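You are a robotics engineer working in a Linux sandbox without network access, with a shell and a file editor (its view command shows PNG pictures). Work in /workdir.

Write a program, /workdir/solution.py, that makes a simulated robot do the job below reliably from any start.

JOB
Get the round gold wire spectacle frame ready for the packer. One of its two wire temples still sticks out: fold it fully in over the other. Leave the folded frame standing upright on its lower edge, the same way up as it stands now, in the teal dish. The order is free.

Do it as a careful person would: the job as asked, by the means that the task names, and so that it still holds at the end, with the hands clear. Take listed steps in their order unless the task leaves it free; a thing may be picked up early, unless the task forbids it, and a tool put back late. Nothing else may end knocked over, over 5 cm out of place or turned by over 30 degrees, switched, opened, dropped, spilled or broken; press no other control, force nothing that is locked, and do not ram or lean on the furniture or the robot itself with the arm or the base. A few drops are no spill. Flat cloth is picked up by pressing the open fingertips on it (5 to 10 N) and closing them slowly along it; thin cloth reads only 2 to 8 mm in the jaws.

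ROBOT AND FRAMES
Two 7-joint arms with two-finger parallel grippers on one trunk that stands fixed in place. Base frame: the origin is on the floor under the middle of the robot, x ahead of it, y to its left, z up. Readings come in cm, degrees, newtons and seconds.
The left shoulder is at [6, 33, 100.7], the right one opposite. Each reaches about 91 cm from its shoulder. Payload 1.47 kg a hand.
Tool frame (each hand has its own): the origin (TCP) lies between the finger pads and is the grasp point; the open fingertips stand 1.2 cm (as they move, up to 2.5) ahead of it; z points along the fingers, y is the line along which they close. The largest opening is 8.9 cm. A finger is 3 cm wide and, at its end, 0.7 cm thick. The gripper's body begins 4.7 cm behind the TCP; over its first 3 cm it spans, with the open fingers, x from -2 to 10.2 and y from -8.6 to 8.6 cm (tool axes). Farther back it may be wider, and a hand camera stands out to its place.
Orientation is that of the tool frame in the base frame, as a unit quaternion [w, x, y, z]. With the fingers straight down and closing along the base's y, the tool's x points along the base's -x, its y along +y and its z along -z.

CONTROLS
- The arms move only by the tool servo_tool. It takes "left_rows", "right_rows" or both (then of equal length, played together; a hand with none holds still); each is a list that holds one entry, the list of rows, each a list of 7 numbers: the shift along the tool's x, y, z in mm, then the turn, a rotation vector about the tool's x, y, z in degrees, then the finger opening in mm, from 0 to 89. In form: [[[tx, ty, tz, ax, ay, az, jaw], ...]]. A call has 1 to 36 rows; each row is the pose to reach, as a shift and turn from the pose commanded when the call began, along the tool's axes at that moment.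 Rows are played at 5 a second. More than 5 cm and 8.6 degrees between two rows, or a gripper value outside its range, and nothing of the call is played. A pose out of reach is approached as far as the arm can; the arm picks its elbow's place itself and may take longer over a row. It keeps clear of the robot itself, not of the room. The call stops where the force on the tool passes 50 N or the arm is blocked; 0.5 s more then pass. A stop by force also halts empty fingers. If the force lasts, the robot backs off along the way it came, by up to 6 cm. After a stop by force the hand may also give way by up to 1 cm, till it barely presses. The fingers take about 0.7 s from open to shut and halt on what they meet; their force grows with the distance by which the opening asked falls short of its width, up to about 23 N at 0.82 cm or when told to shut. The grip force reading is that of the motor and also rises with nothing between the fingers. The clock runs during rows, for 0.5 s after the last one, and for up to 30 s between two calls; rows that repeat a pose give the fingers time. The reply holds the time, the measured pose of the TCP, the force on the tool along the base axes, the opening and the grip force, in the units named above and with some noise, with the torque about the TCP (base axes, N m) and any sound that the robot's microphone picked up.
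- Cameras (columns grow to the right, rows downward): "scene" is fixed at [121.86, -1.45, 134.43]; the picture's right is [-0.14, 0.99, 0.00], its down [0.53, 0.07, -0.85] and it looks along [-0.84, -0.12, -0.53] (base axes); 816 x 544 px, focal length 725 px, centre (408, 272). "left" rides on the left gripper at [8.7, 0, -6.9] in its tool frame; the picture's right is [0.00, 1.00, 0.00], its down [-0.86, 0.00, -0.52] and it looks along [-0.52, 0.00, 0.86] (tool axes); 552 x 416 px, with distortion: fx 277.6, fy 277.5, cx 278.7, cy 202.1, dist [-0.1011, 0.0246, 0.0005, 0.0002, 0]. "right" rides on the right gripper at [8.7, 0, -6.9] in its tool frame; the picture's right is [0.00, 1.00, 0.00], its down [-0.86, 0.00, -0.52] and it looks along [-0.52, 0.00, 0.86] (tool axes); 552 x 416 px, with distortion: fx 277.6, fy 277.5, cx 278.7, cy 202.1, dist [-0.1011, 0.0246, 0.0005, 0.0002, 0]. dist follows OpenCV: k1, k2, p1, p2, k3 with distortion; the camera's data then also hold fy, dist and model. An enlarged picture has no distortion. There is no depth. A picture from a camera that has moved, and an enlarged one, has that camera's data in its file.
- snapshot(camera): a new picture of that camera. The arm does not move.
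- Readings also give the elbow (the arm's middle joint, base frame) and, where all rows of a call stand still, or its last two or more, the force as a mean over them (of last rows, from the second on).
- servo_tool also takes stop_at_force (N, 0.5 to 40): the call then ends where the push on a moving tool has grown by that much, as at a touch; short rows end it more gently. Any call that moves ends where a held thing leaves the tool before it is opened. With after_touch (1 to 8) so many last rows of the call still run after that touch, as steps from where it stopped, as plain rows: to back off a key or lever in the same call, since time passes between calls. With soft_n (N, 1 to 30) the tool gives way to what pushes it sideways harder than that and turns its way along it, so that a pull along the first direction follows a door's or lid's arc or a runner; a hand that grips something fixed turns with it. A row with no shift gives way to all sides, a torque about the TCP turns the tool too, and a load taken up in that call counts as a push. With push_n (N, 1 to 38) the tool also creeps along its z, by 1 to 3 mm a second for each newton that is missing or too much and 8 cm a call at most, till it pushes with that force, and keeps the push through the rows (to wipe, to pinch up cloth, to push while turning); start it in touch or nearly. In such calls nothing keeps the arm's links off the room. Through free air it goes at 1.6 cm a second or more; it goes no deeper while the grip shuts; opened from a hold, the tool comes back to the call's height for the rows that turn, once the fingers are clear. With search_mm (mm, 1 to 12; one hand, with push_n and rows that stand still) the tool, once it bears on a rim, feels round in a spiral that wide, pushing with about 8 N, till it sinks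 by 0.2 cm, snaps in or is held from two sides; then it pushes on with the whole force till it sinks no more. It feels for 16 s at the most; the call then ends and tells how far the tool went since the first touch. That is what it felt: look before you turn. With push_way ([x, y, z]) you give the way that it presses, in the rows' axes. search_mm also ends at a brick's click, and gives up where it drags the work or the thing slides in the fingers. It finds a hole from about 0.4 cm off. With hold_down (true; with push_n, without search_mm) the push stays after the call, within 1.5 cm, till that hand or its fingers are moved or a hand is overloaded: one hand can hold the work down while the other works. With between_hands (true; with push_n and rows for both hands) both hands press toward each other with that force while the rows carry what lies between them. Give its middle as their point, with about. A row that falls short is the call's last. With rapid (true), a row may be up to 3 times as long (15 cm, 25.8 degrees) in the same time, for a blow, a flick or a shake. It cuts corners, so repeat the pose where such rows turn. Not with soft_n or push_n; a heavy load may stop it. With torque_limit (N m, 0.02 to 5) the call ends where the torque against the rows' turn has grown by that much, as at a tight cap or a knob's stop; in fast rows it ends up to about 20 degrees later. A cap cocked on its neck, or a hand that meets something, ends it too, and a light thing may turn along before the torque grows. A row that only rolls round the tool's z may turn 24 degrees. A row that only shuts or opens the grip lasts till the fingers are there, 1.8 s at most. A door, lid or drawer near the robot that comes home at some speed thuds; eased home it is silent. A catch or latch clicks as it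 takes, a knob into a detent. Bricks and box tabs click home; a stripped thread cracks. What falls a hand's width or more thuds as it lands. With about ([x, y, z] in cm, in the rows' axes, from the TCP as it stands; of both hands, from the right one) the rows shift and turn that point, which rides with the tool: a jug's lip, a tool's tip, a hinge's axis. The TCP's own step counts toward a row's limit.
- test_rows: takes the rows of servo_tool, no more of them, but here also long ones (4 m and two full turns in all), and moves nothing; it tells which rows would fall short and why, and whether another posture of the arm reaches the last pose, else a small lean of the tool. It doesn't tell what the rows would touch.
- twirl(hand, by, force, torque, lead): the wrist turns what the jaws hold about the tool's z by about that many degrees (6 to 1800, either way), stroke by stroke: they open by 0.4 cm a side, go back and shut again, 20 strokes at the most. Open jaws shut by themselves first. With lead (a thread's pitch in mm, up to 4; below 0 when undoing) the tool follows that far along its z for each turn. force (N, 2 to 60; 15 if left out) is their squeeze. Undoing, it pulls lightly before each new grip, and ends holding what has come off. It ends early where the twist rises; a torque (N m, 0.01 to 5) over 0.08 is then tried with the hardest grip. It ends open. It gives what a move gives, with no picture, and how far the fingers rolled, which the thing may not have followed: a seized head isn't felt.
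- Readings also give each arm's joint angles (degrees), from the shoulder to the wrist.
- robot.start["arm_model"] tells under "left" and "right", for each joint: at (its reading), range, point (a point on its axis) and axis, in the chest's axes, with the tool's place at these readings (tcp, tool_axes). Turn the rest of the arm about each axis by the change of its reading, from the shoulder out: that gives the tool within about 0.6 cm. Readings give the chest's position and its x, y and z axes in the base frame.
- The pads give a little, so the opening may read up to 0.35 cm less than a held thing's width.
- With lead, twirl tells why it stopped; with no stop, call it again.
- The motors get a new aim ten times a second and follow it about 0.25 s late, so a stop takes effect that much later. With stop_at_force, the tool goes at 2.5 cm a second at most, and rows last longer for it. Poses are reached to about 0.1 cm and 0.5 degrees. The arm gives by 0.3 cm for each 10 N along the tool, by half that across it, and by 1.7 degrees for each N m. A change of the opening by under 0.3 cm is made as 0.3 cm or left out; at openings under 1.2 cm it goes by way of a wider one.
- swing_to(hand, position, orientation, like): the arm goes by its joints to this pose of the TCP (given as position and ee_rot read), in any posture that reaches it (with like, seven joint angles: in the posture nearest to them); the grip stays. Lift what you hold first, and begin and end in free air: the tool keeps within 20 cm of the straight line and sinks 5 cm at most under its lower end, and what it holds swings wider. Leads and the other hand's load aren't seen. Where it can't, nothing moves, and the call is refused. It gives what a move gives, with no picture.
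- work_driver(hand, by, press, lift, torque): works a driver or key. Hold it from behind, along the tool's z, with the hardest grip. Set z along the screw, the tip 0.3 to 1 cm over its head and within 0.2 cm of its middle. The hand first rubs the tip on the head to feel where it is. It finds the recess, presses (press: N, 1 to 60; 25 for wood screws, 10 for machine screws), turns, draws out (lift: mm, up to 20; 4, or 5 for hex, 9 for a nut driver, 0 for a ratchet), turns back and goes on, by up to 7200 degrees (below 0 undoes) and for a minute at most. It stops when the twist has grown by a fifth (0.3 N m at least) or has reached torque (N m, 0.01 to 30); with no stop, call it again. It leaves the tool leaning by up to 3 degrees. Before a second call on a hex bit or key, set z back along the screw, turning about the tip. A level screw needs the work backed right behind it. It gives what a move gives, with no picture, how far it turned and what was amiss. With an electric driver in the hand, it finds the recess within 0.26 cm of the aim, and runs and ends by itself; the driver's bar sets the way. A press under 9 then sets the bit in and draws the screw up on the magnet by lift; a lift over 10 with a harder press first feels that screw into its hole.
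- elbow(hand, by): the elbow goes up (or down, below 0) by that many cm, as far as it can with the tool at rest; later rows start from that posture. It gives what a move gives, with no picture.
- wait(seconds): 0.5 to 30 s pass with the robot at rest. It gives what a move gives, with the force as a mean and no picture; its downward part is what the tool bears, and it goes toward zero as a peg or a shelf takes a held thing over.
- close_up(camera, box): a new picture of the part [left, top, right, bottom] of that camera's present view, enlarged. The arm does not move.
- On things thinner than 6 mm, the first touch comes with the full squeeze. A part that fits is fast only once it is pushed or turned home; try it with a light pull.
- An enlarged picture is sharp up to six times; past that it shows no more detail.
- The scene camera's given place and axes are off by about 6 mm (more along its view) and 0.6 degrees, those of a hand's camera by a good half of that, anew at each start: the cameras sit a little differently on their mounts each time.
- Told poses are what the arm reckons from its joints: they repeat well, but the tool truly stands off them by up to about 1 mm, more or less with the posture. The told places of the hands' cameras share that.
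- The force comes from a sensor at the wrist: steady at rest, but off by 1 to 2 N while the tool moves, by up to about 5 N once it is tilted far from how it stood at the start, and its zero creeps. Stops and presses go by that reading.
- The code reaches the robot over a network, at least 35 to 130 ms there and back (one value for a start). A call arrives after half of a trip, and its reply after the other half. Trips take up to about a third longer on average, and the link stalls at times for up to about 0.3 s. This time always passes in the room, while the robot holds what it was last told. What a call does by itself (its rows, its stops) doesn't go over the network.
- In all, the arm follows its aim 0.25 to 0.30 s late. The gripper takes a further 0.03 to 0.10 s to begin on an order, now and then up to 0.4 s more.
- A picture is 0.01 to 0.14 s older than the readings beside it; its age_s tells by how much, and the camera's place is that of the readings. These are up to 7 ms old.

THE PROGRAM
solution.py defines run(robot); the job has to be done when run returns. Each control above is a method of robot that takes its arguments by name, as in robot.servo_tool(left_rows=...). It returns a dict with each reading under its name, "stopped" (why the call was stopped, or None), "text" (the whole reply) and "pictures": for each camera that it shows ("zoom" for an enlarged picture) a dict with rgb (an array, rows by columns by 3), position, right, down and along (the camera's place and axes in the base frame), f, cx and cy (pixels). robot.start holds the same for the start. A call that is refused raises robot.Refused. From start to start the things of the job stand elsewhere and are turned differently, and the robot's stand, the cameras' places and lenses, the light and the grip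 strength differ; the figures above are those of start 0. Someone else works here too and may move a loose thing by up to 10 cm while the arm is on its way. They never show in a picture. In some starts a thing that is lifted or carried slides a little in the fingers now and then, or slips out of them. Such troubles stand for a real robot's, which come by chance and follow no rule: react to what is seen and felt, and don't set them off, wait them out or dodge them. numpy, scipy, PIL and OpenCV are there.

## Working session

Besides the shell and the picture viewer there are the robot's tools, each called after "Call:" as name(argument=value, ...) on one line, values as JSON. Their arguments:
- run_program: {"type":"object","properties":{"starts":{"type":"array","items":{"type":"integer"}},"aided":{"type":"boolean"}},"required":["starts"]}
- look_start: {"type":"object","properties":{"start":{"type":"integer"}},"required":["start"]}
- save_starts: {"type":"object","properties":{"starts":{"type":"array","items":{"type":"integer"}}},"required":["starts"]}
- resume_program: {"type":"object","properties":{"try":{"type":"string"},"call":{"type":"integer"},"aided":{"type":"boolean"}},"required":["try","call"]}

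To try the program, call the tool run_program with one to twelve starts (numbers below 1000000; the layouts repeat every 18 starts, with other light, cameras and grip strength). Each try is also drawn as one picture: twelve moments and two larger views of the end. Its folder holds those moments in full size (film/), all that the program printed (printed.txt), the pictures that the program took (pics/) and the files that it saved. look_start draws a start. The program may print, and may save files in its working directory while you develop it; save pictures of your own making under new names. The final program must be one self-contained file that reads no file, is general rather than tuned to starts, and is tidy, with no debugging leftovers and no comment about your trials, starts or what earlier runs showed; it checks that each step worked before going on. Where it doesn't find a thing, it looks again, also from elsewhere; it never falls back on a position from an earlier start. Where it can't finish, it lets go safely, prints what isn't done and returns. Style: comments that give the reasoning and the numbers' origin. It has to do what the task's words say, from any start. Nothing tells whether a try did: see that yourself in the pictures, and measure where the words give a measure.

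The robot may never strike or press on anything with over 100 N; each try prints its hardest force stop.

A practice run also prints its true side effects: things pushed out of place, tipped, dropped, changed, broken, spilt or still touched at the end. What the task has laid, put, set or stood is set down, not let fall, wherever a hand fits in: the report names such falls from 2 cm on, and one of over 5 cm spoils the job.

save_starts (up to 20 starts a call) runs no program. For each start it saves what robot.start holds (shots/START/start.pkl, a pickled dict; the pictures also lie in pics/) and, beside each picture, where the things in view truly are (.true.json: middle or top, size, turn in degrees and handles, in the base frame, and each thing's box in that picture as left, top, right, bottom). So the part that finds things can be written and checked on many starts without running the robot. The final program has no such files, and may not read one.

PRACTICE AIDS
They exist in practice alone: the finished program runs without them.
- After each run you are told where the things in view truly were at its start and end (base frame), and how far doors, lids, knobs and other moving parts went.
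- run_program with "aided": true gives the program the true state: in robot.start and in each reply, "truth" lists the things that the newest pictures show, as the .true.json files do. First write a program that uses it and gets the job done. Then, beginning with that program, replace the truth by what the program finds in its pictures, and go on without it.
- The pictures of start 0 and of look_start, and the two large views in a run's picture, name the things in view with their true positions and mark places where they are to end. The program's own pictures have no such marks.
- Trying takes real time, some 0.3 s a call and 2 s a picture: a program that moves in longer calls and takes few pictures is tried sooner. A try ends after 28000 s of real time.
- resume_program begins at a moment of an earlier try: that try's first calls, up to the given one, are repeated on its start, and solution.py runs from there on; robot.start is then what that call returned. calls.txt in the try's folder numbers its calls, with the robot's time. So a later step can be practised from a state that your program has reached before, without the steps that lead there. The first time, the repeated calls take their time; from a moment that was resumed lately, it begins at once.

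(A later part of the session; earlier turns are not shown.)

```bash
cd /workdir/runs; grep -vE "PUT_DISH" 019_start55/log.txt | cut -c1-215 | sed -n 3,75p
```

```text
[ 194.7 #8] IS_GOOD True dp=[ 0.44 -0.66  0.07] dr=[-1.4  0.   0.5] th=8.1/8.0 [('l', 0.82, 1.0), ('r', 0.87, 0.99), ('s', 1.0, 0.99)]
[ 194.7 #8] SURVEY dish err [0.1 0.8 0.4] todo ['the frame is not upright'] th=8.1 tilt=88.1
[ 194.7 #8] WORK
[ 198.0 #9]   r n=5 [40.24, -51.98, 111.15] w=8.87 F=1 q=77 -92 -60 94 -22 108 -72 fr=[71.9 10.2 81. ] yaw=-92 tilt=89 th=8.0  
[ 202.3 #10]   l n=18 [54.52, 13.26, 103.41] w=8.87 F=1 q=-32 -25 58 142 26 7 12 fr=[71.9 10.2 81. ] yaw=-92 tilt=89 th=8.0  
[ 202.3 #12] IS_GOOD True dp=[ 0.16 -1.02 -0.01] dr=[-1.4  0.3  0.2] th=8.1/8.0 [('l', 0.82, 1.0), ('r', 0.87, 0.99), ('s', 0.5, 0.42), ('l', 0.99, 0.99)]
[ 202.3 #13] CHOOSE left lens+1 tilt-85 flip+1 open58 c7.0 [] folds=False taker=right lens-1 tilt-15 flip+1 open31 c0.0 [] stops=3 to [ 69.1 -10.7  85. ] yaw -15
[ 202.3 #13] TAKE
[ 209.3 #14]   l n=18 [69.53, 8.92, 89.13] w=8.87 F=0 q=-4 46 30 71 -2 61 -74 fr=[71.9 10.2 81. ] yaw=-92 tilt=89 th=8.0  
[ 209.3 #17] IS_GOOD True dp=[-0.04 -0.54  0.01] dr=[-1.6  0.3  0.1] th=8.2/8.0 [('l', 0.81, 1.0), ('r', 0.87, 0.99), ('s', 0.49, 0.43), ('l', 0.98, 0.99), ('l', 0.98, 0.99)]
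[ 209.3 #17] GRIP
[ 210.8 #18]   l n=2 [69.66, 9.08, 89.77] w=5.8 F=0 q=-4 46 30 71 -2 62 -74 fr=[71.9 10.2 81. ] yaw=-92 tilt=89 th=8.0  
[ 214.5 #19]   l n=7 [69.57, 6.67, 83.14] w=5.8 F=0 q=-1 51 28 72 -3 55 -74 fr=[71.9 10.2 81. ] yaw=-92 tilt=89 th=8.0  
[ 216.3 #20]   l n=13 [69.6, 6.69, 82.88] w=5.8 F=1 q=-1 52 28 72 -3 55 -74 fr=[71.9 10.2 81. ] yaw=-92 tilt=89 th=8.0 STOP stopped in row 6 (lee force on the tool changed by as much 
[ 217.4 #21]   l n=2 [69.59, 6.68, 83.04] w=5.8 F=0 q=-1 52 28 72 -3 55 -74 fr=[71.9 10.2 81. ] yaw=-92 tilt=89 th=8.0  
[ 219.2 #22]   l n=6 [69.63, 6.69, 83.09] w=4.39 F=2 q=-1 52 28 72 -3 55 -74 fr=[71.9 10.2 81. ] yaw=-92 tilt=90 th=8.0  
[ 219.2 #22] HAND_OVER
[ 219.2 #22] CARRY
[ 226.9 #23]   l n=35 [71.06, -10.36, 90.0] w=4.36 F=1 q=-2 56 48 84 36 7 -40 fr=[69.  -9.8 85.5] yaw=-18 tilt=52 th=8.0 tip=[4.6 0.1 2.1] z=[ 0.34 -0.94 -0.02]  
[ 228.0 #24]   l n=2 [70.82, -10.89, 90.11] w=4.36 F=1 q=-3 58 52 85 37 1 -42 fr=[ 68.8 -10.5  85.6] yaw=-16 tilt=51 th=8.0 tip=[4.6 0.1 2.1] z=[ 0.36 -0.93 -0.03]  
[ 228.0 #30] IS_GOOD True dp=[ 0.08  0.05 -0.29] dr=[ 1.2 -0.3  0.8] th=7.7/8.0 [('l', 0.69, 0.77), ('r', 0.86, 0.97), ('s', 0.81, 0.97)]
[ 234.1 #31]   r n=23 [57.71, -16.01, 90.06] w=8.87 F=0 q=128 -35 -120 147 -20 -35 22 fr=[ 68.9 -10.5  85.6] yaw=-15 tilt=51 th=8.0 tip=[4.6 0.1 2.1] z=[ 0.34 -0.94 -0.03]  
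[ 234.1 #37] IS_GOOD True dp=[ 0.24  0.39 -0.3 ] dr=[ 1.9 -0.  -0.3] th=7.9/8.0 [('l', 0.61, 0.64), ('r', 0.84, 0.8), ('s', 0.8, 1.0)]
[ 234.1 #37] GRIP
[ 236.1 #38]   r n=2 [57.82, -16.0, 90.25] w=3.08 F=0 q=128 -35 -120 147 -22 -34 24 fr=[ 68.9 -10.5  85.6] yaw=-16 tilt=51 th=8.0 tip=[4.6 0.1 2.1] z=[ 0.35 -0.94 -0.03]  
[ 239.8 #39]   r n=7 [62.59, -11.96, 86.89] w=3.08 F=1 q=144 -44 -129 135 -14 -36 16 fr=[ 68.9 -10.5  85.6] yaw=-16 tilt=51 th=8.0 tip=[4.6 0.1 2.1] z=[ 0.35 -0.94 -0.03]  
[ 241.5 #40]   r n=6 [62.64, -11.96, 87.0] w=1.84 F=0 q=144 -44 -129 135 -14 -35 16 fr=[ 69.7 -11.   80.8] yaw=-30 tilt=28 th=8.0 tip=[3.8 3.1 7.2] z=[ 0.68 -0.67 -0.3 ] STOP stopped in row 3 (rihe held thing left t
[ 242.9 #41]   l n=2 [70.87, -10.93, 90.16] w=5.76 F=1 q=-2 58 52 85 37 1 -42 fr=[ 69.4 -11.5  80.6] yaw=-25 tilt=89 th=8.0 tip=[-5.   5.2  1.4] z=[ 0.4  -0.47 -0.79]  
[ 245.0 #42]   l n=7 [67.91, -5.54, 93.5] w=5.76 F=0 q=-17 50 61 100 40 0 -45 fr=[ 69.4 -11.5  80.6] yaw=-25 tilt=89 th=8.0 tip=[-5.   5.2  1.3] z=[ 0.4  -0.47 -0.79]  
[ 245.0 #48] IS_GOOD False dp=[-1.15  4.93 -0.09] dr=[-30.8   2.7   0.5] th=10.8/8.0 [('l', 0.13, 0.19), ('r', 0.09, 0.13), ('s', 0.38, 0.39)]
[ 245.0 #48] BRING_OVER_BENCH
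[ 250.3 #49]   l n=19 [40.29, 35.97, 111.27] w=8.87 F=1 q=-123 61 114 124 8 80 -91 fr=[ 69.4 -11.5  80.6] yaw=-25 tilt=89 th=8.0 tip=[-5.   5.2  1.3] z=[ 0.39 -0.47 -0.79]  
[ 250.3 #50] CHOOSE right lens-1 tilt-15 flip+1 open31 c0.0 [] folds=False taker=None stops=4 to [ 68.1 -11.3  83.5] yaw -16
[ 250.3 #50] CARRY
[ 255.0 #51]   r n=18 [63.65, -9.95, 88.56] w=0.0 F=1 q=176 -30 -146 99 -35 49 62 fr=[ 69.4 -11.5  80.6] yaw=-25 tilt=89 th=8.0 tip=[-5.3  5.5  1. ] z=[ 0.26 -0.96 -0.05]  
[ 255.0 #51] SETBACK the frame is not in the fingers
[ 255.0 #51] LET_GO
[ 257.1 #52]   r n=7 [61.85, -9.45, 95.36] w=0.0 F=0 q=164 -27 -130 97 -37 59 63 fr=[ 69.4 -11.5  80.6] yaw=-25 tilt=89 th=8.0 tip=[-7.1 12.3  1.3] z=[ 0.26 -0.96 -0.05]  
[ 258.9 #53]   l n=5 [48.02, 23.85, 111.31] w=8.87 F=1 q=-110 50 119 128 9 56 -90 fr=[ 69.4 -11.5  80.6] yaw=-25 tilt=89 th=8.0  
[ 263.9 #54]   r n=22 [48.04, -39.84, 111.2] w=8.84 F=1 q=114 2 -151 108 50 100 -138 fr=[ 69.4 -11.5  80.6] yaw=-25 tilt=89 th=8.0  
[ 263.9 #60] IS_GOOD True dp=[ 0.09 -0.52  0.24] dr=[-0.3 -0.3  0.3] th=8.1/8.0 [('l', 0.9, 1.0), ('r', 0.89, 0.99), ('s', 0.99, 0.99)]
[ 263.9 #60] SURVEY dish err [ 0.3  1.9 -0.8] todo ['the frame is not in the dish', 'the frame is not upright'] th=8.1 tilt=89.1
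[ 263.9 #60] WORK
[ 267.4 #61]   l n=5 [40.23, 36.03, 111.21] w=8.87 F=1 q=-123 61 114 124 8 80 -92 fr=[ 69.4 -11.5  80.6] yaw=-25 tilt=89 th=8.0  
[ 271.9 #62]   r n=19 [53.64, -17.49, 102.18] w=8.84 F=0 q=123 64 -110 141 91 41 -34 fr=[ 69.4 -11.5  80.6] yaw=-25 tilt=89 th=8.0  
[ 271.9 #64] IS_GOOD True dp=[ 0.04 -0.45  0.01] dr=[-0.2 -0.2  0.1] th=8.2/8.0 [('l', 0.91, 1.0), ('r', 0.88, 1.0), ('s', 0.99, 0.99), ('r', 0.97, 1.0)]
[ 271.9 #65] CHOOSE left lens-1 tilt-88 flip+1 open58 c6.9 [] folds=False taker=right lens+1 tilt15 flip+1 open38 c6.0 [] stops=4 to [ 69.2 -12.1  83.7] yaw -25
[ 271.9 #65] TAKE
[ 279.2 #66]   r n=18 [40.27, -52.01, 111.26] w=8.84 F=1 q=98 -15 -147 92 38 119 -135 fr=[ 69.4 -11.5  80.6] yaw=-25 tilt=89 th=8.0  
[ 283.1 #67]   l n=16 [63.51, -11.06, 89.25] w=8.87 F=1 q=-112 -50 136 75 37 49 -5 fr=[ 69.4 -11.5  80.6] yaw=-25 tilt=89 th=8.0  
[ 283.1 #70] IS_GOOD True dp=[ 0.02 -0.46  0.04] dr=[-0.3 -0.1  0.1] th=8.3/8.0 [('l', 0.91, 1.0), ('r', 0.88, 0.99), ('s', 0.99, 0.99), ('r', 0.97, 0.99), ('l', 1.0, 0.96)]
[ 283.1 #70] GRIP
[ 284.6 #71]   l n=2 [63.33, -11.11, 89.35] w=5.76 F=1 q=-112 -50 136 76 37 48 -4 fr=[ 69.4 -11.5  80.6] yaw=-25 tilt=89 th=8.0  
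[ 288.3 #72]   l n=7 [65.49, -12.22, 82.77] w=5.76 F=1 q=-118 -59 140 69 39 45 -5 fr=[ 69.4 -11.5  80.6] yaw=-25 tilt=89 th=8.0  
[ 289.8 #73]   l n=12 [65.51, -12.28, 82.66] w=5.76 F=1 q=-118 -59 140 68 39 45 -5 fr=[ 69.4 -11.5  80.6] yaw=-25 tilt=89 th=8.0 STOP stopped in row 4 (lee force on the tool changed by as much 
[ 290.9 #74]   l n=2 [65.52, -12.28, 82.75] w=5.76 F=1 q=-118 -59 140 68 39 45 -5 fr=[ 69.4 -11.5  80.6] yaw=-25 tilt=89 th=8.0  
[ 292.7 #75]   l n=6 [65.57, -12.19, 82.85] w=4.45 F=3 q=-118 -59 140 68 39 45 -5 fr=[ 69.4 -11.6  80.6] yaw=-23 tilt=89 th=8.0  
[ 292.7 #75] HAND_OVER
[ 292.7 #75] CARRY
[ 297.4 #76]   l n=20 [66.39, -10.47, 87.21] w=4.45 F=1 q=-136 -52 151 73 81 61 -32 fr=[ 69.3 -11.8  83.9] yaw=-24 tilt=46 th=8.0 tip=[-2.4  0.   2.2] z=[ 0.34 -0.94  0.01]  
[ 297.4 #82] IS_GOOD True dp=[-0.03 -0.16 -0.02] dr=[-0.5 -0.2  0. ] th=7.8/8.0 [('l', 0.99, 0.81), ('r', 0.86, 0.99), ('s', 0.79, 0.99)]
[ 304.8 #83]   r n=29 [64.7, -21.91, 99.48] w=8.84 F=0 q=135 -33 -128 92 24 64 9 fr=[ 69.3 -11.8  83.9] yaw=-24 tilt=46 th=8.0 tip=[-2.4 -0.   2.3] z=[ 0.35 -0.94  0.01]  
[ 306.3 #84]   r n=4 [71.58, -21.81, 92.17] w=8.84 F=1 q=148 -51 -136 75 16 64 10 fr=[ 69.3 -11.8  83.9] yaw=-24 tilt=46 th=8.0 tip=[-2.4 -0.   2.2] z=[ 0.35 -0.94  0.01]  
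[ 306.3 #90] IS_GOOD True dp=[ 0.02 -0.23 -0.02] dr=[-0.9 -0.6  0.9] th=8.0/8.0 [('l', 0.97, 0.82), ('r', 0.84, 0.98), ('s', 0.51, 1.0)]
[ 306.3 #90] GRIP
[ 308.2 #91]   r n=2 [71.64, -21.9, 92.33] w=3.73 F=1 q=148 -51 -136 75 16 64 10 fr=[ 69.3 -11.8  83.9] yaw=-25 tilt=46 th=8.0 tip=[-2.4 -0.1  2.3] z=[ 0.36 -0.93  0.01]  
[ 311.9 #92]   r n=7 [71.88, -16.85, 87.43] w=3.73 F=0 q=152 -55 -135 77 14 55 11 fr=[ 69.3 -11.8  83.9] yaw=-25 tilt=46 th=8.0 tip=[-2.4 -0.1  2.3] z=[ 0.36 -0.93  0.01]  
[ 314.0 #93]   r n=6 [71.89, -16.84, 87.47] w=1.64 F=1 q=152 -55 -135 78 14 55 10 fr=[ 69.3 -11.9  83.8] yaw=-24 tilt=46 th=8.0 tip=[-2.5  0.1  2.3] z=[ 0.35 -0.93  0.01]  
[ 314.7 #94]   l n=2 [66.38, -10.49, 87.2] w=5.83 F=0 q=-136 -52 151 73 81 61 -33 fr=[ 68.1 -12.4  80.6] yaw=-16 tilt=89 th=8.0 tip=[4.3 5.2 1.5] z=[-0.17 -0.68 -0.72] STOP stopped in row 1 (rihe held thing left the
[ 316.8 #95]   l n=7 [66.18, -5.27, 91.93] w=5.83 F=0 q=-136 -44 147 80 78 66 -34 fr=[ 68.1 -12.4  80.6] yaw=-16 tilt=89 th=8.0 tip=[4.3 5.2 1.5] z=[-0.17 -0.68 -0.72]  
[ 316.8 #95] SETBACK the frame is not in the fingers
[ 316.8 #95] LET_GO
[ 318.9 #96]   l n=7 [65.92, -0.15, 96.58] w=5.83 F=0 q=-138 -37 144 84 74 71 -34 fr=[ 68.1 -12.4  80.6] yaw=-16 tilt=89 th=8.0 tip=[4.3 5.2 1.5] z=[-0.17 -0.68 -0.72]  
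```

Call:
run_program(starts=[180,199,218,237,256,275,294,313,332,351,370,389])

```text
start 180: the program ran to its end; ended at 143 s after 112 calls; force stops 0; side effects: none; picture: runs/020_start180/film.png
truly, at the start (base frame, cm): left temple middle [68.3, -27.6, 82.4], turned to 90.0 degrees (shut 8.0, open 90.0); round spectacle frame middle [64.6, -17.2, 82.2], turned -124.0 degrees; washed dish middle [68.0, 2.0, 81.1], turned 0.0 degrees; right temple middle [64.0, -18.9, 82.4], turned to 0.0 degrees (shut 0.0, open 90.0); parts scale tare button middle [78.3, 10.5, 84.5], slid to -0.0 (shut 0.0, open 0.4); glasses case lid middle [66.0, -50.0, 84.8], turned to -0.0 degrees (shut 0.0, open 100.0)
truly, at the end (base frame, cm): left temple middle [68.5, 3.4, 82.8], turned to 8.1 degrees (shut 8.0, open 90.0); round spectacle frame middle [67.3, 1.3, 82.6], turned -74.0 degrees; washed dish middle [68.0, 2.0, 81.1], turned 0.0 degrees; glasses case lid middle [66.0, -50.0, 84.8], turned to -0.0 degrees (shut 0.0, open 100.0); glasses case middle [66.0, -50.0, 81.4], turned -90.0 degrees; parts scale power switch middle [78.2, 30.0, 83.5], turned to -0.0 degrees (shut 0.0, open 20.0); parts scale tare button middle [78.3, 10.5, 84.5], slid to -0.0 (shut 0.0, open 0.4); right temple middle [68.3, -0.3, 82.8], turned to 0.0 degrees (shut 0.0, open 90.0)
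truly, parts that move: left temple turns from 8 (shut) to 90 (open) degrees: 90 at the start, 8 to 90 on the way, 8.1 at the end; right temple turns from 0 (shut) to 90 (open) degrees: 0 at the start, 0 to 0 on the way, 0 at the end; parts scale tare button slides from 0 (shut) to 4 (open) mm: -0 at the start, -0 to -0 on the way, -0 at the end; glasses case lid turns from 0 (shut) to 100 (open) degrees: -0 at the start, -0 to -0 on the way, -0 at the end; parts scale power switch turns from 0 (shut) to 20 (open) degrees: -0 at the start, -0 to -0 on the way, -0 at the end; packing bench left drawer slides from 0 (shut) to 340 (open) mm: 0 at the start, 0 to 0 on the way, 0 at the end; bar code reader power switch turns from 0 (shut) to 20 (open) degrees: -0 at the start, -0 to -0 on the way, -0 at the end; parts scale pan slides from -1 (shut) to 12 (open) mm: -0 at the start, -0 to -0 on the way, -0 at the end
Done: the folded frame stands upright in the dish.

start 199: the program ran to its end; ended at 155 s after 118 calls; force stops 0; side effects: none; picture: runs/020_start199/film.png
truly, at the start (base frame, cm): left temple middle [62.3, -11.6, 82.3], turned to 90.0 degrees (shut 8.0, open 90.0); round spectacle frame middle [71.8, -6.1, 82.2], turned 157.0 degrees; washed dish middle [73.0, 12.0, 81.1], turned 0.0 degrees; right temple middle [70.0, -5.8, 82.4], turned to 0.0 degrees (shut 0.0, open 90.0); parts scale tare button middle [83.3, 20.5, 84.5], slid to -0.0 (shut 0.0, open 0.4)
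truly, at the end (base frame, cm): left temple middle [73.5, 14.0, 82.8], turned to 8.0 degrees (shut 8.0, open 90.0); round spectacle frame middle [72.8, 11.8, 82.6], turned -62.0 degrees; washed dish middle [73.0, 12.0, 81.1], turned 0.0 degrees; glasses case lid middle [71.0, -40.0, 84.8], turned to -0.0 degrees (shut 0.0, open 100.0); glasses case middle [71.0, -40.0, 81.4], turned -90.0 degrees; right temple middle [74.1, 10.4, 82.8], turned to 0.0 degrees (shut 0.0, open 90.0); parts scale tare button middle [83.3, 20.5, 84.5], slid to -0.0 (shut 0.0, open 0.4); parts scale power switch middle [83.2, 40.0, 83.5], turned to -0.0 degrees (shut 0.0, open 20.0)
truly, parts that move: left temple turns from 8 (shut) to 90 (open) degrees: 90 at the start, 8 to 90 on the way, 8 at the end; right temple turns from 0 (shut) to 90 (open) degrees: 0 at the start, 0 to 0 on the way, 0 at the end; parts scale tare button slides from 0 (shut) to 4 (open) mm: -0 at the start, -0 to -0 on the way, -0 at the end; parts scale power switch turns from 0 (shut) to 20 (open) degrees: -0 at the start, -0 to -0 on the way, -0 at the end; glasses case lid turns from 0 (shut) to 100 (open) degrees: -0 at the start, -0 to -0 on the way, -0 at the end; packing bench left drawer slides from 0 (shut) to 340 (open) mm: 0 at the start, 0 to 0 on the way, 0 at the end; bar code reader power switch turns from 0 (shut) to 20 (open) degrees: -0 at the start, -0 to -0 on the way, -0 at the end; parts scale pan slides from -1 (shut) to 12 (open) mm: -0 at the start, -0 to -0 on the way, -0 at the end
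Done: the folded frame stands upright in the dish.

start 218: the program ran to its end; ended at 156 s after 118 calls; force stops 0; side effects: none; picture: runs/020_start218/film.png
truly, at the start (base frame, cm): left temple middle [65.5, -27.2, 82.4], turned to 90.0 degrees (shut 8.0, open 90.0); round spectacle frame middle [73.9, -20.1, 82.2], turned 167.0 degrees; washed dish middle [68.0, 12.0, 81.1], turned 0.0 degrees; glasses case lid middle [66.0, -40.0, 84.8], turned to -0.0 degrees (shut 0.0, open 100.0); glasses case middle [66.0, -40.0, 81.4], turned -90.0 degrees; right temple middle [72.1, -20.1, 82.4], turned to 0.0 degrees (shut 0.0, open 90.0)
truly, at the end (base frame, cm): left temple middle [69.5, 15.3, 82.8], turned to 8.0 degrees (shut 8.0, open 90.0); round spectacle frame middle [68.5, 13.1, 82.6], turned -70.0 degrees; washed dish middle [68.0, 12.0, 81.1], turned 0.0 degrees; glasses case lid middle [66.0, -40.0, 84.8], turned to -0.0 degrees (shut 0.0, open 100.0); glasses case middle [66.0, -40.0, 81.4], turned -90.0 degrees; right temple middle [69.6, 11.6, 82.8], turned to 0.0 degrees (shut 0.0, open 90.0); parts scale tare button middle [78.3, 20.5, 84.5], slid to -0.0 (shut 0.0, open 0.4); parts scale power switch middle [78.2, 40.0, 83.5], turned to -0.0 degrees (shut 0.0, open 20.0)
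truly, parts that move: left temple turns from 8 (shut) to 90 (open) degrees: 90 at the start, 8 to 90 on the way, 8 at the end; glasses case lid turns from 0 (shut) to 100 (open) degrees: -0 at the start, -0 to -0 on the way, -0 at the end; right temple turns from 0 (shut) to 90 (open) degrees: 0 at the start, 0 to 0 on the way, 0 at the end; parts scale tare button slides from 0 (shut) to 4 (open) mm: -0 at the start, -0 to -0 on the way, -0 at the end; parts scale power switch turns from 0 (shut) to 20 (open) degrees: -0 at the start, -0 to -0 on the way, -0 at the end; bar code reader power switch turns from 0 (shut) to 20 (open) degrees: -0 at the start, -0 to -0 on the way, -0 at the end; label printer power switch turns from 0 (shut) to 20 (open) degrees: -0 at the start, -0 to -0 on the way, -0 at the end; packing bench left drawer slides from 0 (shut) to 340 (open) mm: 0 at the start, 0 to 0 on the way, 0 at the end
Done: the folded frame stands upright in the dish.

start 237: the program ran to its end; ended at 110 s after 89 calls; force stops 0; side effects: none; picture: runs/020_start237/film.png
truly, at the start (base frame, cm): left temple middle [64.6, -1.7, 82.4], turned to 90.0 degrees (shut 8.0, open 90.0); round spectacle frame middle [72.0, -9.9, 82.2], turned 79.0 degrees; washed dish middle [63.0, 17.0, 81.1], turned 0.0 degrees; parts scale tare button middle [73.3, 25.5, 84.5], slid to -0.0 (shut 0.0, open 0.4); glasses case lid middle [61.0, -35.0, 84.8], turned to -0.0 degrees (shut 0.0, open 100.0); glasses case middle [61.0, -35.0, 81.4], turned -90.0 degrees; white inner box middle [59.0, 20.8, 64.8], turned -90.0 degrees
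truly, at the end (base frame, cm): left temple middle [62.4, 15.7, 82.8], turned to 8.0 degrees (shut 8.0, open 90.0); round spectacle frame middle [64.1, 17.3, 82.6], turned 88.0 degrees; washed dish middle [63.0, 17.0, 81.1], turned 0.0 degrees; glasses case lid middle [61.0, -35.0, 84.8], turned to -0.0 degrees (shut 0.0, open 100.0); right temple middle [63.7, 19.1, 82.8], turned to 0.0 degrees (shut 0.0, open 90.0); glasses case middle [61.0, -35.0, 81.4], turned -90.0 degrees; parts scale tare button middle [73.3, 25.5, 84.5], slid to -0.0 (shut 0.0, open 0.4); parts scale power switch middle [73.1, 45.0, 83.5], turned to -0.0 degrees (shut 0.0, open 20.0); label printer power switch middle [85.2, -52.2, 84.1], turned to -0.0 degrees (shut 0.0, open 20.0)
truly, parts that move: left temple turns from 8 (shut) to 90 (open) degrees: 90 at the start, 8 to 90 on the way, 8 at the end; parts scale tare button slides from 0 (shut) to 4 (open) mm: -0 at the start, -0 to -0 on the way, -0 at the end; glasses case lid turns from 0 (shut) to 100 (open) degrees: -0 at the start, -0 to -0 on the way, -0 at the end; parts scale power switch turns from 0 (shut) to 20 (open) degrees: -0 at the start, -0 to -0 on the way, -0 at the end; parts scale pan slides from -1 (shut) to 12 (open) mm: -0 at the start, -0 to -0 on the way, -0 at the end; label printer power switch turns from 0 (shut) to 20 (open) degrees: -0 at the start, -0 to -0 on the way, -0 at the end; right temple turns from 0 (shut) to 90 (open) degrees: 0 at the start, 0 to 0 on the way, 0 at the end; bar code reader power switch turns from 0 (shut) to 20 (open) degrees: -0 at the start, -0 to -0 on the way, -0 at the end
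Done: the folded frame stands upright in the dish.

start 256: the program ran to its end; ended at 170 s after 124 calls; force stops 0; side effects: none; picture: runs/020_start256/film.png
truly, at the start (base frame, cm): left temple middle [57.9, -19.0, 82.4], turned to 90.0 degrees (shut 8.0, open 90.0); round spectacle frame middle [61.0, -29.6, 82.2], turned 53.0 degrees; washed dish middle [58.0, 2.0, 81.1], turned 0.0 degrees; glasses case lid middle [56.0, -50.0, 84.8], turned to -0.0 degrees (shut 0.0, open 100.0); glasses case middle [56.0, -50.0, 81.4], turned -90.0 degrees; right temple middle [61.7, -27.9, 82.4], turned to 0.0 degrees (shut 0.0, open 90.0); parts scale tare button middle [68.3, 10.5, 84.5], slid to -0.0 (shut 0.0, open 0.4); parts scale power switch middle [68.2, 30.0, 83.5], turned to -0.0 degrees (shut 0.0, open 20.0)
truly, at the end (base frame, cm): left temple middle [58.3, 4.2, 82.8], turned to 8.0 degrees (shut 8.0, open 90.0); round spectacle frame middle [57.5, 2.0, 82.6], turned -67.0 degrees; washed dish middle [58.0, 2.0, 81.1], turned 0.0 degrees; glasses case lid middle [56.0, -50.0, 84.8], turned to -0.0 degrees (shut 0.0, open 100.0); glasses case middle [56.0, -50.0, 81.4], turned -90.0 degrees; parts scale power switch middle [68.2, 30.0, 83.5], turned to -0.0 degrees (shut 0.0, open 20.0); parts scale tare button middle [68.3, 10.5, 84.5], slid to -0.0 (shut 0.0, open 0.4); right temple middle [58.6, 0.5, 82.8], turned to 0.0 degrees (shut 0.0, open 90.0); parts scale pan middle [87.0, 20.0, 88.8], slid to -0.0 (shut -0.1, open 1.2); label printer power switch middle [80.2, -67.2, 84.1], turned to -0.0 degrees (shut 0.0, open 20.0)
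truly, parts that move: left temple turns from 8 (shut) to 90 (open) degrees: 90 at the start, 8 to 90 on the way, 8 at the end; glasses case lid turns from 0 (shut) to 100 (open) degrees: -0 at the start, -0 to -0 on the way, -0 at the end; right temple turns from 0 (shut) to 90 (open) degrees: 0 at the start, 0 to 0 on the way, 0 at the end; parts scale tare button slides from 0 (shut) to 4 (open) mm: -0 at the start, -0 to -0 on the way, -0 at the end; parts scale power switch turns from 0 (shut) to 20 (open) degrees: -0 at the start, -0 to -0 on the way, -0 at the end; parts scale pan slides from -1 (shut) to 12 (open) mm: -0 at the start, -0 to -0 on the way, -0 at the end; label printer power switch turns from 0 (shut) to 20 (open) degrees: -0 at the start, -0 to -0 on the way, -0 at the end; bar code reader power switch turns from 0 (shut) to 20 (open) degrees: -0 at the start, -0 to -0 on the way, -0 at the end
Done: the folded frame stands upright in the dish.

start 275: the program ran to its end; ended at 123 s after 103 calls; force stops 0; side effects: none; picture: runs/020_start275/film.png
truly, at the start (base frame, cm): left temple middle [69.3, -8.3, 82.4], turned to 90.0 degrees (shut 8.0, open 90.0); round spectacle frame middle [59.9, -14.0, 82.2], turned -22.0 degrees; washed dish middle [53.0, 12.0, 81.1], turned 0.0 degrees; glasses case lid middle [51.0, -40.0, 84.8], turned to -0.0 degrees (shut 0.0, open 100.0); glasses case middle [51.0, -40.0, 81.4], turned -90.0 degrees; right temple middle [61.7, -14.2, 82.4], turned to 0.0 degrees (shut 0.0, open 90.0); parts scale tare button middle [63.3, 20.5, 84.5], slid to -0.0 (shut 0.0, open 0.4)
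truly, at the end (base frame, cm): left temple middle [53.1, 13.9, 82.8], turned to 8.0 degrees (shut 8.0, open 90.0); round spectacle frame middle [52.1, 11.7, 82.6], turned -69.0 degrees; washed dish middle [53.0, 12.0, 81.1], turned 0.0 degrees; glasses case lid middle [51.0, -40.0, 84.8], turned to -0.0 degrees (shut 0.0, open 100.0); parts scale tare button middle [63.3, 20.5, 84.5], slid to -0.0 (shut 0.0, open 0.4); glasses case middle [51.0, -40.0, 81.4], turned -90.0 degrees; parts scale power switch middle [63.2, 40.0, 83.5], turned to -0.0 degrees (shut 0.0, open 20.0); right temple middle [53.2, 10.2, 82.8], turned to 0.0 degrees (shut 0.0, open 90.0); parts scale pan middle [82.0, 30.0, 88.8], slid to -0.0 (shut -0.1, open 1.2); label printer power switch middle [75.2, -57.2, 84.1], turned to -0.0 degrees (shut 0.0, open 20.0)
truly, parts that move: left temple turns from 8 (shut) to 90 (open) degrees: 90 at the start, 8 to 90 on the way, 8 at the end; glasses case lid turns from 0 (shut) to 100 (open) degrees: -0 at the start, -0 to -0 on the way, -0 at the end; right temple turns from 0 (shut) to 90 (open) degrees: 0 at the start, 0 to 0 on the way, 0 at the end; parts scale tare button slides from 0 (shut) to 4 (open) mm: -0 at the start, -0 to -0 on the way, -0 at the end; parts scale power switch turns from 0 (shut) to 20 (open) degrees: -0 at the start, -0 to -0 on the way, -0 at the end; parts scale pan slides from -1 (shut) to 12 (open) mm: -0 at the start, -0 to -0 on the way, -0 at the end; label printer print button slides from 0 (shut) to 4 (open) mm: -0 at the start, -0 to -0 on the way, -0 at the end; label printer power switch turns from 0 (shut) to 20 (open) degrees: -0 at the start, -0 to -0 on the way, -0 at the end
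Done: the folded frame stands upright in the dish.

start 294: the program ran to its end; ended at 173 s after 131 calls; force stops 0; side effects: none; picture: runs/020_start294/film.png
truly, at the start (base frame, cm): left temple middle [47.8, -12.0, 82.4], turned to 90.0 degrees (shut 8.0, open 90.0); round spectacle frame middle [56.1, -4.7, 82.2], turned 168.0 degrees; washed dish middle [53.0, 12.0, 81.1], turned 0.0 degrees; parts scale tare button middle [63.3, 20.5, 84.5], slid to -0.0 (shut 0.0, open 0.4); right temple middle [54.2, -4.8, 82.4], turned to 0.0 degrees (shut 0.0, open 90.0); parts scale power switch middle [63.1, 40.0, 83.5], turned to -0.0 degrees (shut 0.0, open 20.0); white inner box middle [49.0, 15.8, 64.8], turned -90.0 degrees; glasses case lid middle [51.0, -40.0, 84.8], turned to -0.0 degrees (shut 0.0, open 100.0); glasses case middle [51.0, -40.0, 81.4], turned -90.0 degrees; packing bench left drawer middle [57.0, 25.0, 64.8], slid to 0.0 (shut 0.0, open 34.0); white inner box middle [49.0, 34.2, 64.8], turned -90.0 degrees; parts scale pan middle [82.0, 30.0, 88.8], slid to -0.0 (shut -0.1, open 1.2)
truly, at the end (base frame, cm): left temple middle [53.4, 14.8, 82.8], turned to 8.0 degrees (shut 8.0, open 90.0); round spectacle frame middle [52.4, 12.6, 82.6], turned -71.0 degrees; washed dish middle [53.0, 12.0, 81.1], turned 0.0 degrees; glasses case lid middle [51.0, -40.0, 84.8], turned to -0.0 degrees (shut 0.0, open 100.0); parts scale tare button middle [63.3, 20.5, 84.5], slid to -0.0 (shut 0.0, open 0.4); parts scale power switch middle [63.1, 40.0, 83.5], turned to -0.0 degrees (shut 0.0, open 20.0); glasses case middle [51.0, -40.0, 81.4], turned -90.0 degrees; right temple middle [53.4, 11.1, 82.8], turned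 to 0.0 degrees (shut 0.0, open 90.0); parts scale pan middle [82.0, 30.0, 88.8], slid to -0.0 (shut -0.1, open 1.2); label printer power switch middle [75.2, -57.2, 84.1], turned to -0.0 degrees (shut 0.0, open 20.0)
truly, parts that move: left temple turns from 8 (shut) to 90 (open) degrees: 90 at the start, 8 to 90 on the way, 8 at the end; parts scale tare button slides from 0 (shut) to 4 (open) mm: -0 at the start, -0 to -0 on the way, -0 at the end; right temple turns from 0 (shut) to 90 (open) degrees: 0 at the start, 0 to 0 on the way, 0 at the end; parts scale power switch turns from 0 (shut) to 20 (open) degrees: -0 at the start, -0 to -0 on the way, -0 at the end; glasses case lid turns from 0 (shut) to 100 (open) degrees: -0 at the start, -0 to -0 on the way, -0 at the end; packing bench left drawer slides from 0 (shut) to 340 (open) mm: 0 at the start, 0 to 0 on the way, 0 at the end; parts scale pan slides from -1 (shut) to 12 (open) mm: -0 at the start, -0 to -0 on the way, -0 at the end; label printer power switch turns from 0 (shut) to 20 (open) degrees: -0 at the start, -0 to -0 on the way, -0 at the end
Done: the folded frame stands upright in the dish.

start 313: the program ran to its end; ended at 159 s after 115 calls; force stops 0; side effects: none; picture: runs/020_start313/film.png
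truly, at the start (base frame, cm): left temple middle [49.5, 6.5, 78.4], turned to 89.8 degrees (shut 8.0, open 90.0); round spectacle frame middle [59.0, 2.3, 82.0], turned 107.0 degrees; washed dish middle [63.0, 22.0, 81.1], turned 0.0 degrees; right temple middle [58.1, 3.9, 82.0], turned to 0.0 degrees (shut 0.0, open 90.0); glasses case lid middle [61.0, -30.0, 84.8], turned to -0.0 degrees (shut 0.0, open 100.0); glasses case middle [61.0, -30.0, 81.4], turned -90.0 degrees; parts scale tare button middle [73.3, 30.5, 84.5], slid to -0.0 (shut 0.0, open 0.4)
truly, at the end (base frame, cm): left temple middle [61.2, 20.7, 82.8], turned to 8.0 degrees (shut 8.0, open 90.0); round spectacle frame middle [63.1, 22.0, 82.6], turned 79.0 degrees; washed dish middle [63.0, 22.0, 81.1], turned 0.0 degrees; right temple middle [63.0, 23.9, 82.8], turned to 0.0 degrees (shut 0.0, open 90.0); glasses case lid middle [61.0, -30.0, 84.8], turned to -0.0 degrees (shut 0.0, open 100.0); parts scale tare button middle [73.3, 30.5, 84.5], slid to -0.0 (shut 0.0, open 0.4); glasses case middle [61.0, -30.0, 81.4], turned -90.0 degrees; parts scale power switch middle [73.2, 50.0, 83.5], turned to -0.0 degrees (shut 0.0, open 20.0); label printer power switch middle [85.2, -47.2, 84.1], turned to -0.0 degrees (shut 0.0, open 20.0); label printer print button middle [90.2, -61.0, 94.6], slid to -0.0 (shut 0.0, open 0.4)
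truly, parts that move: left temple turns from 8 (shut) to 90 (open) degrees: 89.8 at the start, 8 to 90 on the way, 8 at the end; right temple turns from 0 (shut) to 90 (open) degrees: 0 at the start, 0 to 0 on the way, 0 at the end; glasses case lid turns from 0 (shut) to 100 (open) degrees: -0 at the start, -0 to -0 on the way, -0 at the end; parts scale tare button slides from 0 (shut) to 4 (open) mm: -0 at the start, -0 to -0 on the way, -0 at the end; label printer power switch turns from 0 (shut) to 20 (open) degrees: -0 at the start, -0 to -0 on the way, -0 at the end; label printer print button slides from 0 (shut) to 4 (open) mm: -0 at the start, -0 to -0 on the way, -0 at the end; parts scale power switch turns from 0 (shut) to 20 (open) degrees: -0 at the start, -0 to -0 on the way, -0 at the end; packing bench left drawer slides from 0 (shut) to 340 (open) mm: 0 at the start, 0 to 0 on the way, 0 at the end
Done: the folded frame stands upright in the dish.

start 332: the program ran to its end; ended at 104 s after 87 calls; force stops 0; side effects: none; picture: runs/020_start332/film.png
truly, at the start (base frame, cm): left temple middle [66.4, -4.7, 82.4], turned to 82.7 degrees (shut 8.0, open 90.0); round spectacle frame middle [71.8, -13.6, 82.2], turned 64.0 degrees; washed dish middle [63.2, 7.3, 81.1], turned 1.0 degrees; parts scale tare button middle [73.3, 15.5, 84.5], slid to -0.0 (shut 0.0, open 0.4); glasses case lid middle [61.0, -45.0, 84.8], turned to -0.0 degrees (shut 0.0, open 100.0); right temple middle [72.2, -11.8, 82.4], turned to 0.4 degrees (shut 0.0, open 90.0); glasses case middle [61.0, -45.0, 81.4], turned -90.0 degrees; parts scale power switch middle [73.2, 35.0, 83.5], turned to -0.0 degrees (shut 0.0, open 20.0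); white inner box middle [59.0, 10.8, 64.8], turned -90.0 degrees; white inner box middle [59.0, 29.2, 64.8], turned -90.0 degrees
truly, at the end (base frame, cm): left temple middle [62.5, 5.7, 82.8], turned to 8.1 degrees (shut 8.0, open 90.0); round spectacle frame middle [64.1, 7.4, 82.6], turned 92.0 degrees; washed dish middle [63.2, 7.3, 81.1], turned 1.0 degrees; glasses case lid middle [61.0, -45.0, 84.8], turned to -0.0 degrees (shut 0.0, open 100.0); glasses case middle [61.0, -45.0, 81.4], turned -90.0 degrees; parts scale power switch middle [73.2, 35.0, 83.5], turned to -0.0 degrees (shut 0.0, open 20.0); parts scale tare button middle [73.3, 15.5, 84.5], slid to -0.0 (shut 0.0, open 0.4); right temple middle [63.5, 9.2, 82.8], turned to 0.0 degrees (shut 0.0, open 90.0); label printer power switch middle [85.2, -62.2, 84.1], turned to -0.0 degrees (shut 0.0, open 20.0)
truly, parts that move: left temple turns from 8 (shut) to 90 (open) degrees: 82.7 at the start, 8 to 83.2 on the way, 8.1 at the end; parts scale tare button slides from 0 (shut) to 4 (open) mm: -0 at the start, -0 to -0 on the way, -0 at the end; glasses case lid turns from 0 (shut) to 100 (open) degrees: -0 at the start, -0 to -0 on the way, -0 at the end; right temple turns from 0 (shut) to 90 (open) degrees: 0.4 at the start, -0 to 0.4 on the way, 0 at the end; parts scale power switch turns from 0 (shut) to 20 (open) degrees: -0 at the start, -0 to -0 on the way, -0 at the end; label printer power switch turns from 0 (shut) to 20 (open) degrees: -0 at the start, -0 to -0 on the way, -0 at the end; parts scale pan slides from -1 (shut) to 12 (open) mm: -0 at the start, -0 to -0 on the way, -0 at the end; bar code reader power switch turns from 0 (shut) to 20 (open) degrees: -0 at the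 start, -0 to -0 on the way, -0 at the end
Done: the folded frame stands upright in the dish.

start 351: the program ran to its end; ended at 142 s after 109 calls; force stops 0; side effects: none; picture: runs/020_start351/film.png
truly, at the start (base frame, cm): left temple middle [81.3, -44.9, 82.4], turned to 90.0 degrees (shut 8.0, open 90.0); round spectacle frame middle [81.3, -33.9, 82.2], turned -144.0 degrees; washed dish middle [73.0, 12.0, 81.1], turned 0.0 degrees; parts scale tare button middle [83.3, 20.5, 84.5], slid to -0.0 (shut 0.0, open 0.4)
truly, at the end (base frame, cm): left temple middle [73.5, 14.7, 82.8], turned to 8.0 degrees (shut 8.0, open 90.0); round spectacle frame middle [72.4, 12.7, 82.6], turned -74.0 degrees; washed dish middle [73.0, 12.0, 81.1], turned 0.0 degrees; glasses case lid middle [71.4, -39.9, 84.8], turned to -0.0 degrees (shut 0.0, open 100.0); glasses case middle [71.4, -39.9, 81.4], turned -93.0 degrees; right temple middle [73.3, 11.1, 82.8], turned to 0.0 degrees (shut 0.0, open 90.0); parts scale tare button middle [83.3, 20.5, 84.5], slid to -0.0 (shut 0.0, open 0.4); parts scale power switch middle [83.2, 40.0, 83.5], turned to -0.0 degrees (shut 0.0, open 20.0)
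truly, parts that move: left temple turns from 8 (shut) to 90 (open) degrees: 90 at the start, 8 to 90 on the way, 8 at the end; parts scale tare button slides from 0 (shut) to 4 (open) mm: -0 at the start, -0 to -0 on the way, -0 at the end; parts scale power switch turns from 0 (shut) to 20 (open) degrees: -0 at the start, -0 to -0 on the way, -0 at the end; glasses case lid turns from 0 (shut) to 100 (open) degrees: -0 at the start, -0 to -0 on the way, -0 at the end; right temple turns from 0 (shut) to 90 (open) degrees: 0 at the start, 0 to 0 on the way, 0 at the end; label printer power switch turns from 0 (shut) to 20 (open) degrees: -0 at the start, -0 to -0 on the way, -0 at the end; label printer print button slides from 0 (shut) to 4 (open) mm: -0 at the start, -0 to -0 on the way, -0 at the end; bar code reader power switch turns from 0 (shut) to 20 (open) degrees: -0 at the start, -0 to -0 on the way, -0 at the end
Done: the folded frame stands upright in the dish.

start 370: the program ran to its end; ended at 151 s after 113 calls; force stops 0; side effects: none; picture: runs/020_start370/film.png
truly, at the start (base frame, cm): left temple middle [79.8, -48.2, 82.4], turned to 90.0 degrees (shut 8.0, open 90.0); round spectacle frame middle [75.7, -38.0, 82.2], turned -121.0 degrees; washed dish middle [68.0, 7.0, 81.1], turned 0.0 degrees; glasses case lid middle [66.0, -45.0, 84.8], turned to -0.0 degrees (shut 0.0, open 100.0); glasses case middle [66.0, -45.0, 81.4], turned -90.0 degrees; parts scale tare button middle [78.3, 15.5, 84.5], slid to -0.0 (shut 0.0, open 0.4); white inner box middle [64.0, 10.8, 64.8], turned -90.0 degrees; right temple middle [75.2, -39.7, 82.4], turned to 0.0 degrees (shut 0.0, open 90.0)
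truly, at the end (base frame, cm): left temple middle [69.9, 8.6, 82.8], turned to 8.0 degrees (shut 8.0, open 90.0); round spectacle frame middle [68.6, 6.6, 82.6], turned -78.0 degrees; washed dish middle [68.0, 7.0, 81.1], turned 0.0 degrees; glasses case lid middle [66.0, -45.0, 84.8], turned to -0.0 degrees (shut 0.0, open 100.0); glasses case middle [66.0, -45.0, 81.4], turned -90.0 degrees; parts scale power switch middle [78.1, 35.0, 83.5], turned to -0.0 degrees (shut 0.0, open 20.0); parts scale tare button middle [78.3, 15.5, 84.5], slid to -0.0 (shut 0.0, open 0.4); right temple middle [69.5, 4.9, 82.8], turned to 0.0 degrees (shut 0.0, open 90.0)
truly, parts that move: left temple turns from 8 (shut) to 90 (open) degrees: 90 at the start, 8 to 90 on the way, 8 at the end; glasses case lid turns from 0 (shut) to 100 (open) degrees: -0 at the start, -0 to -0 on the way, -0 at the end; parts scale tare button slides from 0 (shut) to 4 (open) mm: -0 at the start, -0 to -0 on the way, -0 at the end; right temple turns from 0 (shut) to 90 (open) degrees: 0 at the start, 0 to 0 on the way, 0 at the end; parts scale power switch turns from 0 (shut) to 20 (open) degrees: -0 at the start, -0 to -0 on the way, -0 at the end; label printer power switch turns from 0 (shut) to 20 (open) degrees: -0 at the start, -0 to -0 on the way, -0 at the end; bar code reader power switch turns from 0 (shut) to 20 (open) degrees: -0 at the start, -0 to -0 on the way, -0 at the end; label printer lid turns from 0 (shut) to 98 (open) degrees: -0 at the start, -0 to -0 on the way, -0 at the end
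Done: the folded frame stands upright in the dish.

start 389: the program ran to its end; ended at 162 s after 124 calls; force stops 0; side effects: none; picture: runs/020_start389/film.png
truly, at the start (base frame, cm): left temple middle [62.8, -16.8, 82.4], turned to 90.0 degrees (shut 8.0, open 90.0); round spectacle frame middle [70.1, -8.4, 82.2], turned 176.0 degrees; washed dish middle [58.0, 7.0, 81.1], turned 0.0 degrees; glasses case lid middle [56.0, -45.0, 84.8], turned to -0.0 degrees (shut 0.0, open 100.0); glasses case middle [56.0, -45.0, 81.4], turned -90.0 degrees; parts scale tare button middle [68.3, 15.5, 84.5], slid to -0.0 (shut 0.0, open 0.4)
truly, at the end (base frame, cm): left temple middle [59.2, 9.2, 82.8], turned to 8.0 degrees (shut 8.0, open 90.0); round spectacle frame middle [57.9, 7.2, 82.6], turned -82.0 degrees; washed dish middle [58.0, 7.0, 81.1], turned 0.0 degrees; glasses case lid middle [56.0, -45.0, 84.8], turned to -0.0 degrees (shut 0.0, open 100.0); glasses case middle [56.0, -45.0, 81.4], turned -90.0 degrees; parts scale power switch middle [68.2, 35.0, 83.5], turned to -0.0 degrees (shut 0.0, open 20.0); parts scale tare button middle [68.3, 15.5, 84.5], slid to -0.0 (shut 0.0, open 0.4); right temple middle [58.6, 5.6, 82.8], turned to 0.0 degrees (shut 0.0, open 90.0); parts scale pan middle [87.0, 25.0, 88.8], slid to -0.0 (shut -0.1, open 1.2); label printer power switch middle [80.2, -62.2, 84.1], turned to -0.0 degrees (shut 0.0, open 20.0)
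truly, parts that move: left temple turns from 8 (shut) to 90 (open) degrees: 90 at the start, 8 to 90 on the way, 8 at the end; glasses case lid turns from 0 (shut) to 100 (open) degrees: -0 at the start, -0 to -0 on the way, -0 at the end; parts scale tare button slides from 0 (shut) to 4 (open) mm: -0 at the start, -0 to -0 on the way, -0 at the end; parts scale power switch turns from 0 (shut) to 20 (open) degrees: -0 at the start, -0 to -0 on the way, -0 at the end; parts scale pan slides from -1 (shut) to 12 (open) mm: -0 at the start, -0 to -0 on the way, -0 at the end; label printer power switch turns from 0 (shut) to 20 (open) degrees: -0 at the start, -0 to -0 on the way, -0 at the end; right temple turns from 0 (shut) to 90 (open) degrees: 0 at the start, 0 to 0 on the way, 0 at the end; bar code reader power switch turns from 0 (shut) to 20 (open) degrees: -0 at the start, -0 to -0 on the way, -0 at the end
Done: the folded frame stands upright in the dish.
```

```bash
cd /workdir/runs; grep -vE "PUT_DISH" 020_start351/log.txt | cut -c1-175 | sed -n 1,34p; ls 020_start351/film; cd ../dev; python3 - <<'EOF'
import pickle,glob,cv2,numpy as np
ims=[]
for f in sorted(glob.glob('/workdir/runs/020_start351/p[0-9]*.pkl'))[:22]:
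    for c,p in pickle.load(open(f,'rb'))['pictures'].items():
        if c in('right','scene'):
            im=cv2.resize(p['rgb'][...,::-1],(552,416)); cv2.putText(im,f[-7:-4]+c,(5,20),0,.7,(255,255,255),2); ims.append(im)
ims=ims[:6]
cv2.imwrite('/workdir/my/t7.png',np.vstack([np.hstack(ims[:3]),np.hstack(ims[3:])]))
EOF
```

```text
[   4.8 #1]   l n=21 [53.31, 30.03, 111.17] w=8.87 F=2 q=-28 5 5 104 57 97 -124   
[   9.6 #2]   r n=21 [53.26, -46.05, 111.06] w=8.87 F=1 q=91 -47 -100 84 15 95 -104   
[   9.6 #8] IS_GOOD True no truth [('l', 0.91, 0.99), ('r', 0.46, 1.0), ('s', 0.96, 1.0)]
[   9.6 #8] SURVEY dish err None todo ['the temple is not folded in', 'the frame is not in the dish'] th=91.6 tilt=0.9
[   9.6 #8] WORK
[  12.7 #9]   l n=5 [40.2, 36.04, 111.1] w=8.87 F=2 q=-35 -10 -4 119 49 109 -133   
[  16.9 #10]   r n=18 [65.96, -38.74, 102.84] w=8.87 F=1 q=66 4 -70 123 64 14 -56   
[  16.9 #12] IS_GOOD True no truth [('l', 0.92, 1.0), ('r', 0.47, 1.0), ('s', 0.96, 1.0), ('r', 0.98, 0.99)]
[  16.9 #13] CHOOSE right lens-1 tilt35 flip-1 open31 c3.0 [] folds=False taker=None stops=5 to [64.7 -9.  84.1] yaw -105
[  16.9 #13] TAKE
[  20.7 #14]   r n=9 [79.81, -34.88, 90.55] w=8.87 F=1 q=23 51 -47 76 75 58 -81   
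[  20.7 #17] IS_GOOD True no truth [('l', 0.92, 1.0), ('r', 0.47, 1.0), ('s', 0.96, 1.0), ('r', 0.99, 0.99), ('r', 0.9, 0.99)]
[  20.7 #17] GRIP
[  22.5 #18]   r n=2 [79.92, -34.8, 90.52] w=3.19 F=0 q=23 51 -47 76 75 57 -81   
[  26.1 #19]   r n=7 [83.21, -32.37, 84.7] w=3.16 F=0 q=19 61 -42 66 78 54 -78   
[  28.3 #20]   r n=6 [83.21, -32.39, 84.71] w=1.07 F=1 q=19 61 -42 66 78 54 -78   
[  28.3 #20] CARRY
[  35.9 #21]   r n=35 [73.01, -7.05, 88.59] w=1.07 F=0 q=47 47 -44 84 74 52 -84   
[  37.9 #22]   r n=7 [65.41, -6.95, 88.72] w=1.07 F=0 q=49 36 -42 96 69 58 -100   
[  37.9 #28] IS_GOOD True no truth [('l', 0.56, 0.98), ('r', 0.52, 0.96), ('s', 0.88, 1.0)]
[  37.9 #28] LOWER
[  40.4 #29]   r n=4 [65.35, -6.93, 85.8] w=1.07 F=1 q=48 39 -41 97 73 57 -104   
[  43.3 #30]   r n=25 [65.41, -6.91, 84.72] w=1.07 F=1 q=48 40 -40 97 75 56 -106  STOP stopped in row 12 (rthe force on the tool changed by as mu 
[  43.3 #30] RELEASE
[  44.3 #31]   r n=2 [65.41, -6.91, 84.72] w=1.45 F=0 q=48 40 -40 97 75 56 -106   
[  47.3 #32]   r n=12 [64.33, -10.91, 90.44] w=1.45 F=0 q=48 31 -44 101 67 59 -103   
[  49.1 #33]   l n=5 [53.3, 29.99, 111.09] w=8.87 F=2 q=-26 5 3 104 57 97 -124   
[  52.2 #34]   r n=12 [53.25, -46.01, 111.26] w=8.87 F=1 q=-4 30 -52 78 68 128 -135   
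[  52.2 #40] IS_GOOD True no truth [('l', 0.94, 0.99), ('r', 0.97, 0.98), ('s', 0.97, 1.0)]
[  52.2 #40] SURVEY dish err None todo ['the temple is not folded in', 'the frame is not in the dish'] th=89.9 tilt=0.8
[  52.2 #40] WORK
[  55.3 #41]   l n=5 [40.23, 36.02, 111.15] w=8.87 F=2 q=-34 -10 -6 119 49 109 -133   
[  59.5 #42]   r n=18 [50.93, -13.9, 103.04] w=8.87 F=0 q=-24 -32 54 148 37 6 5   
[  59.5 #44] IS_GOOD True no truth [('l', 0.95, 0.99), ('r', 0.98, 0.98), ('s', 0.97, 1.0), ('r', 0.98, 1.0)]
00_0s.png
01_10s.png
02_28s.png
03_38s.png
04_52s.png
05_67s.png
06_78s.png
07_91s.png
08_111s.png
09_120s.png
10_137s.png
11_142s.png
```

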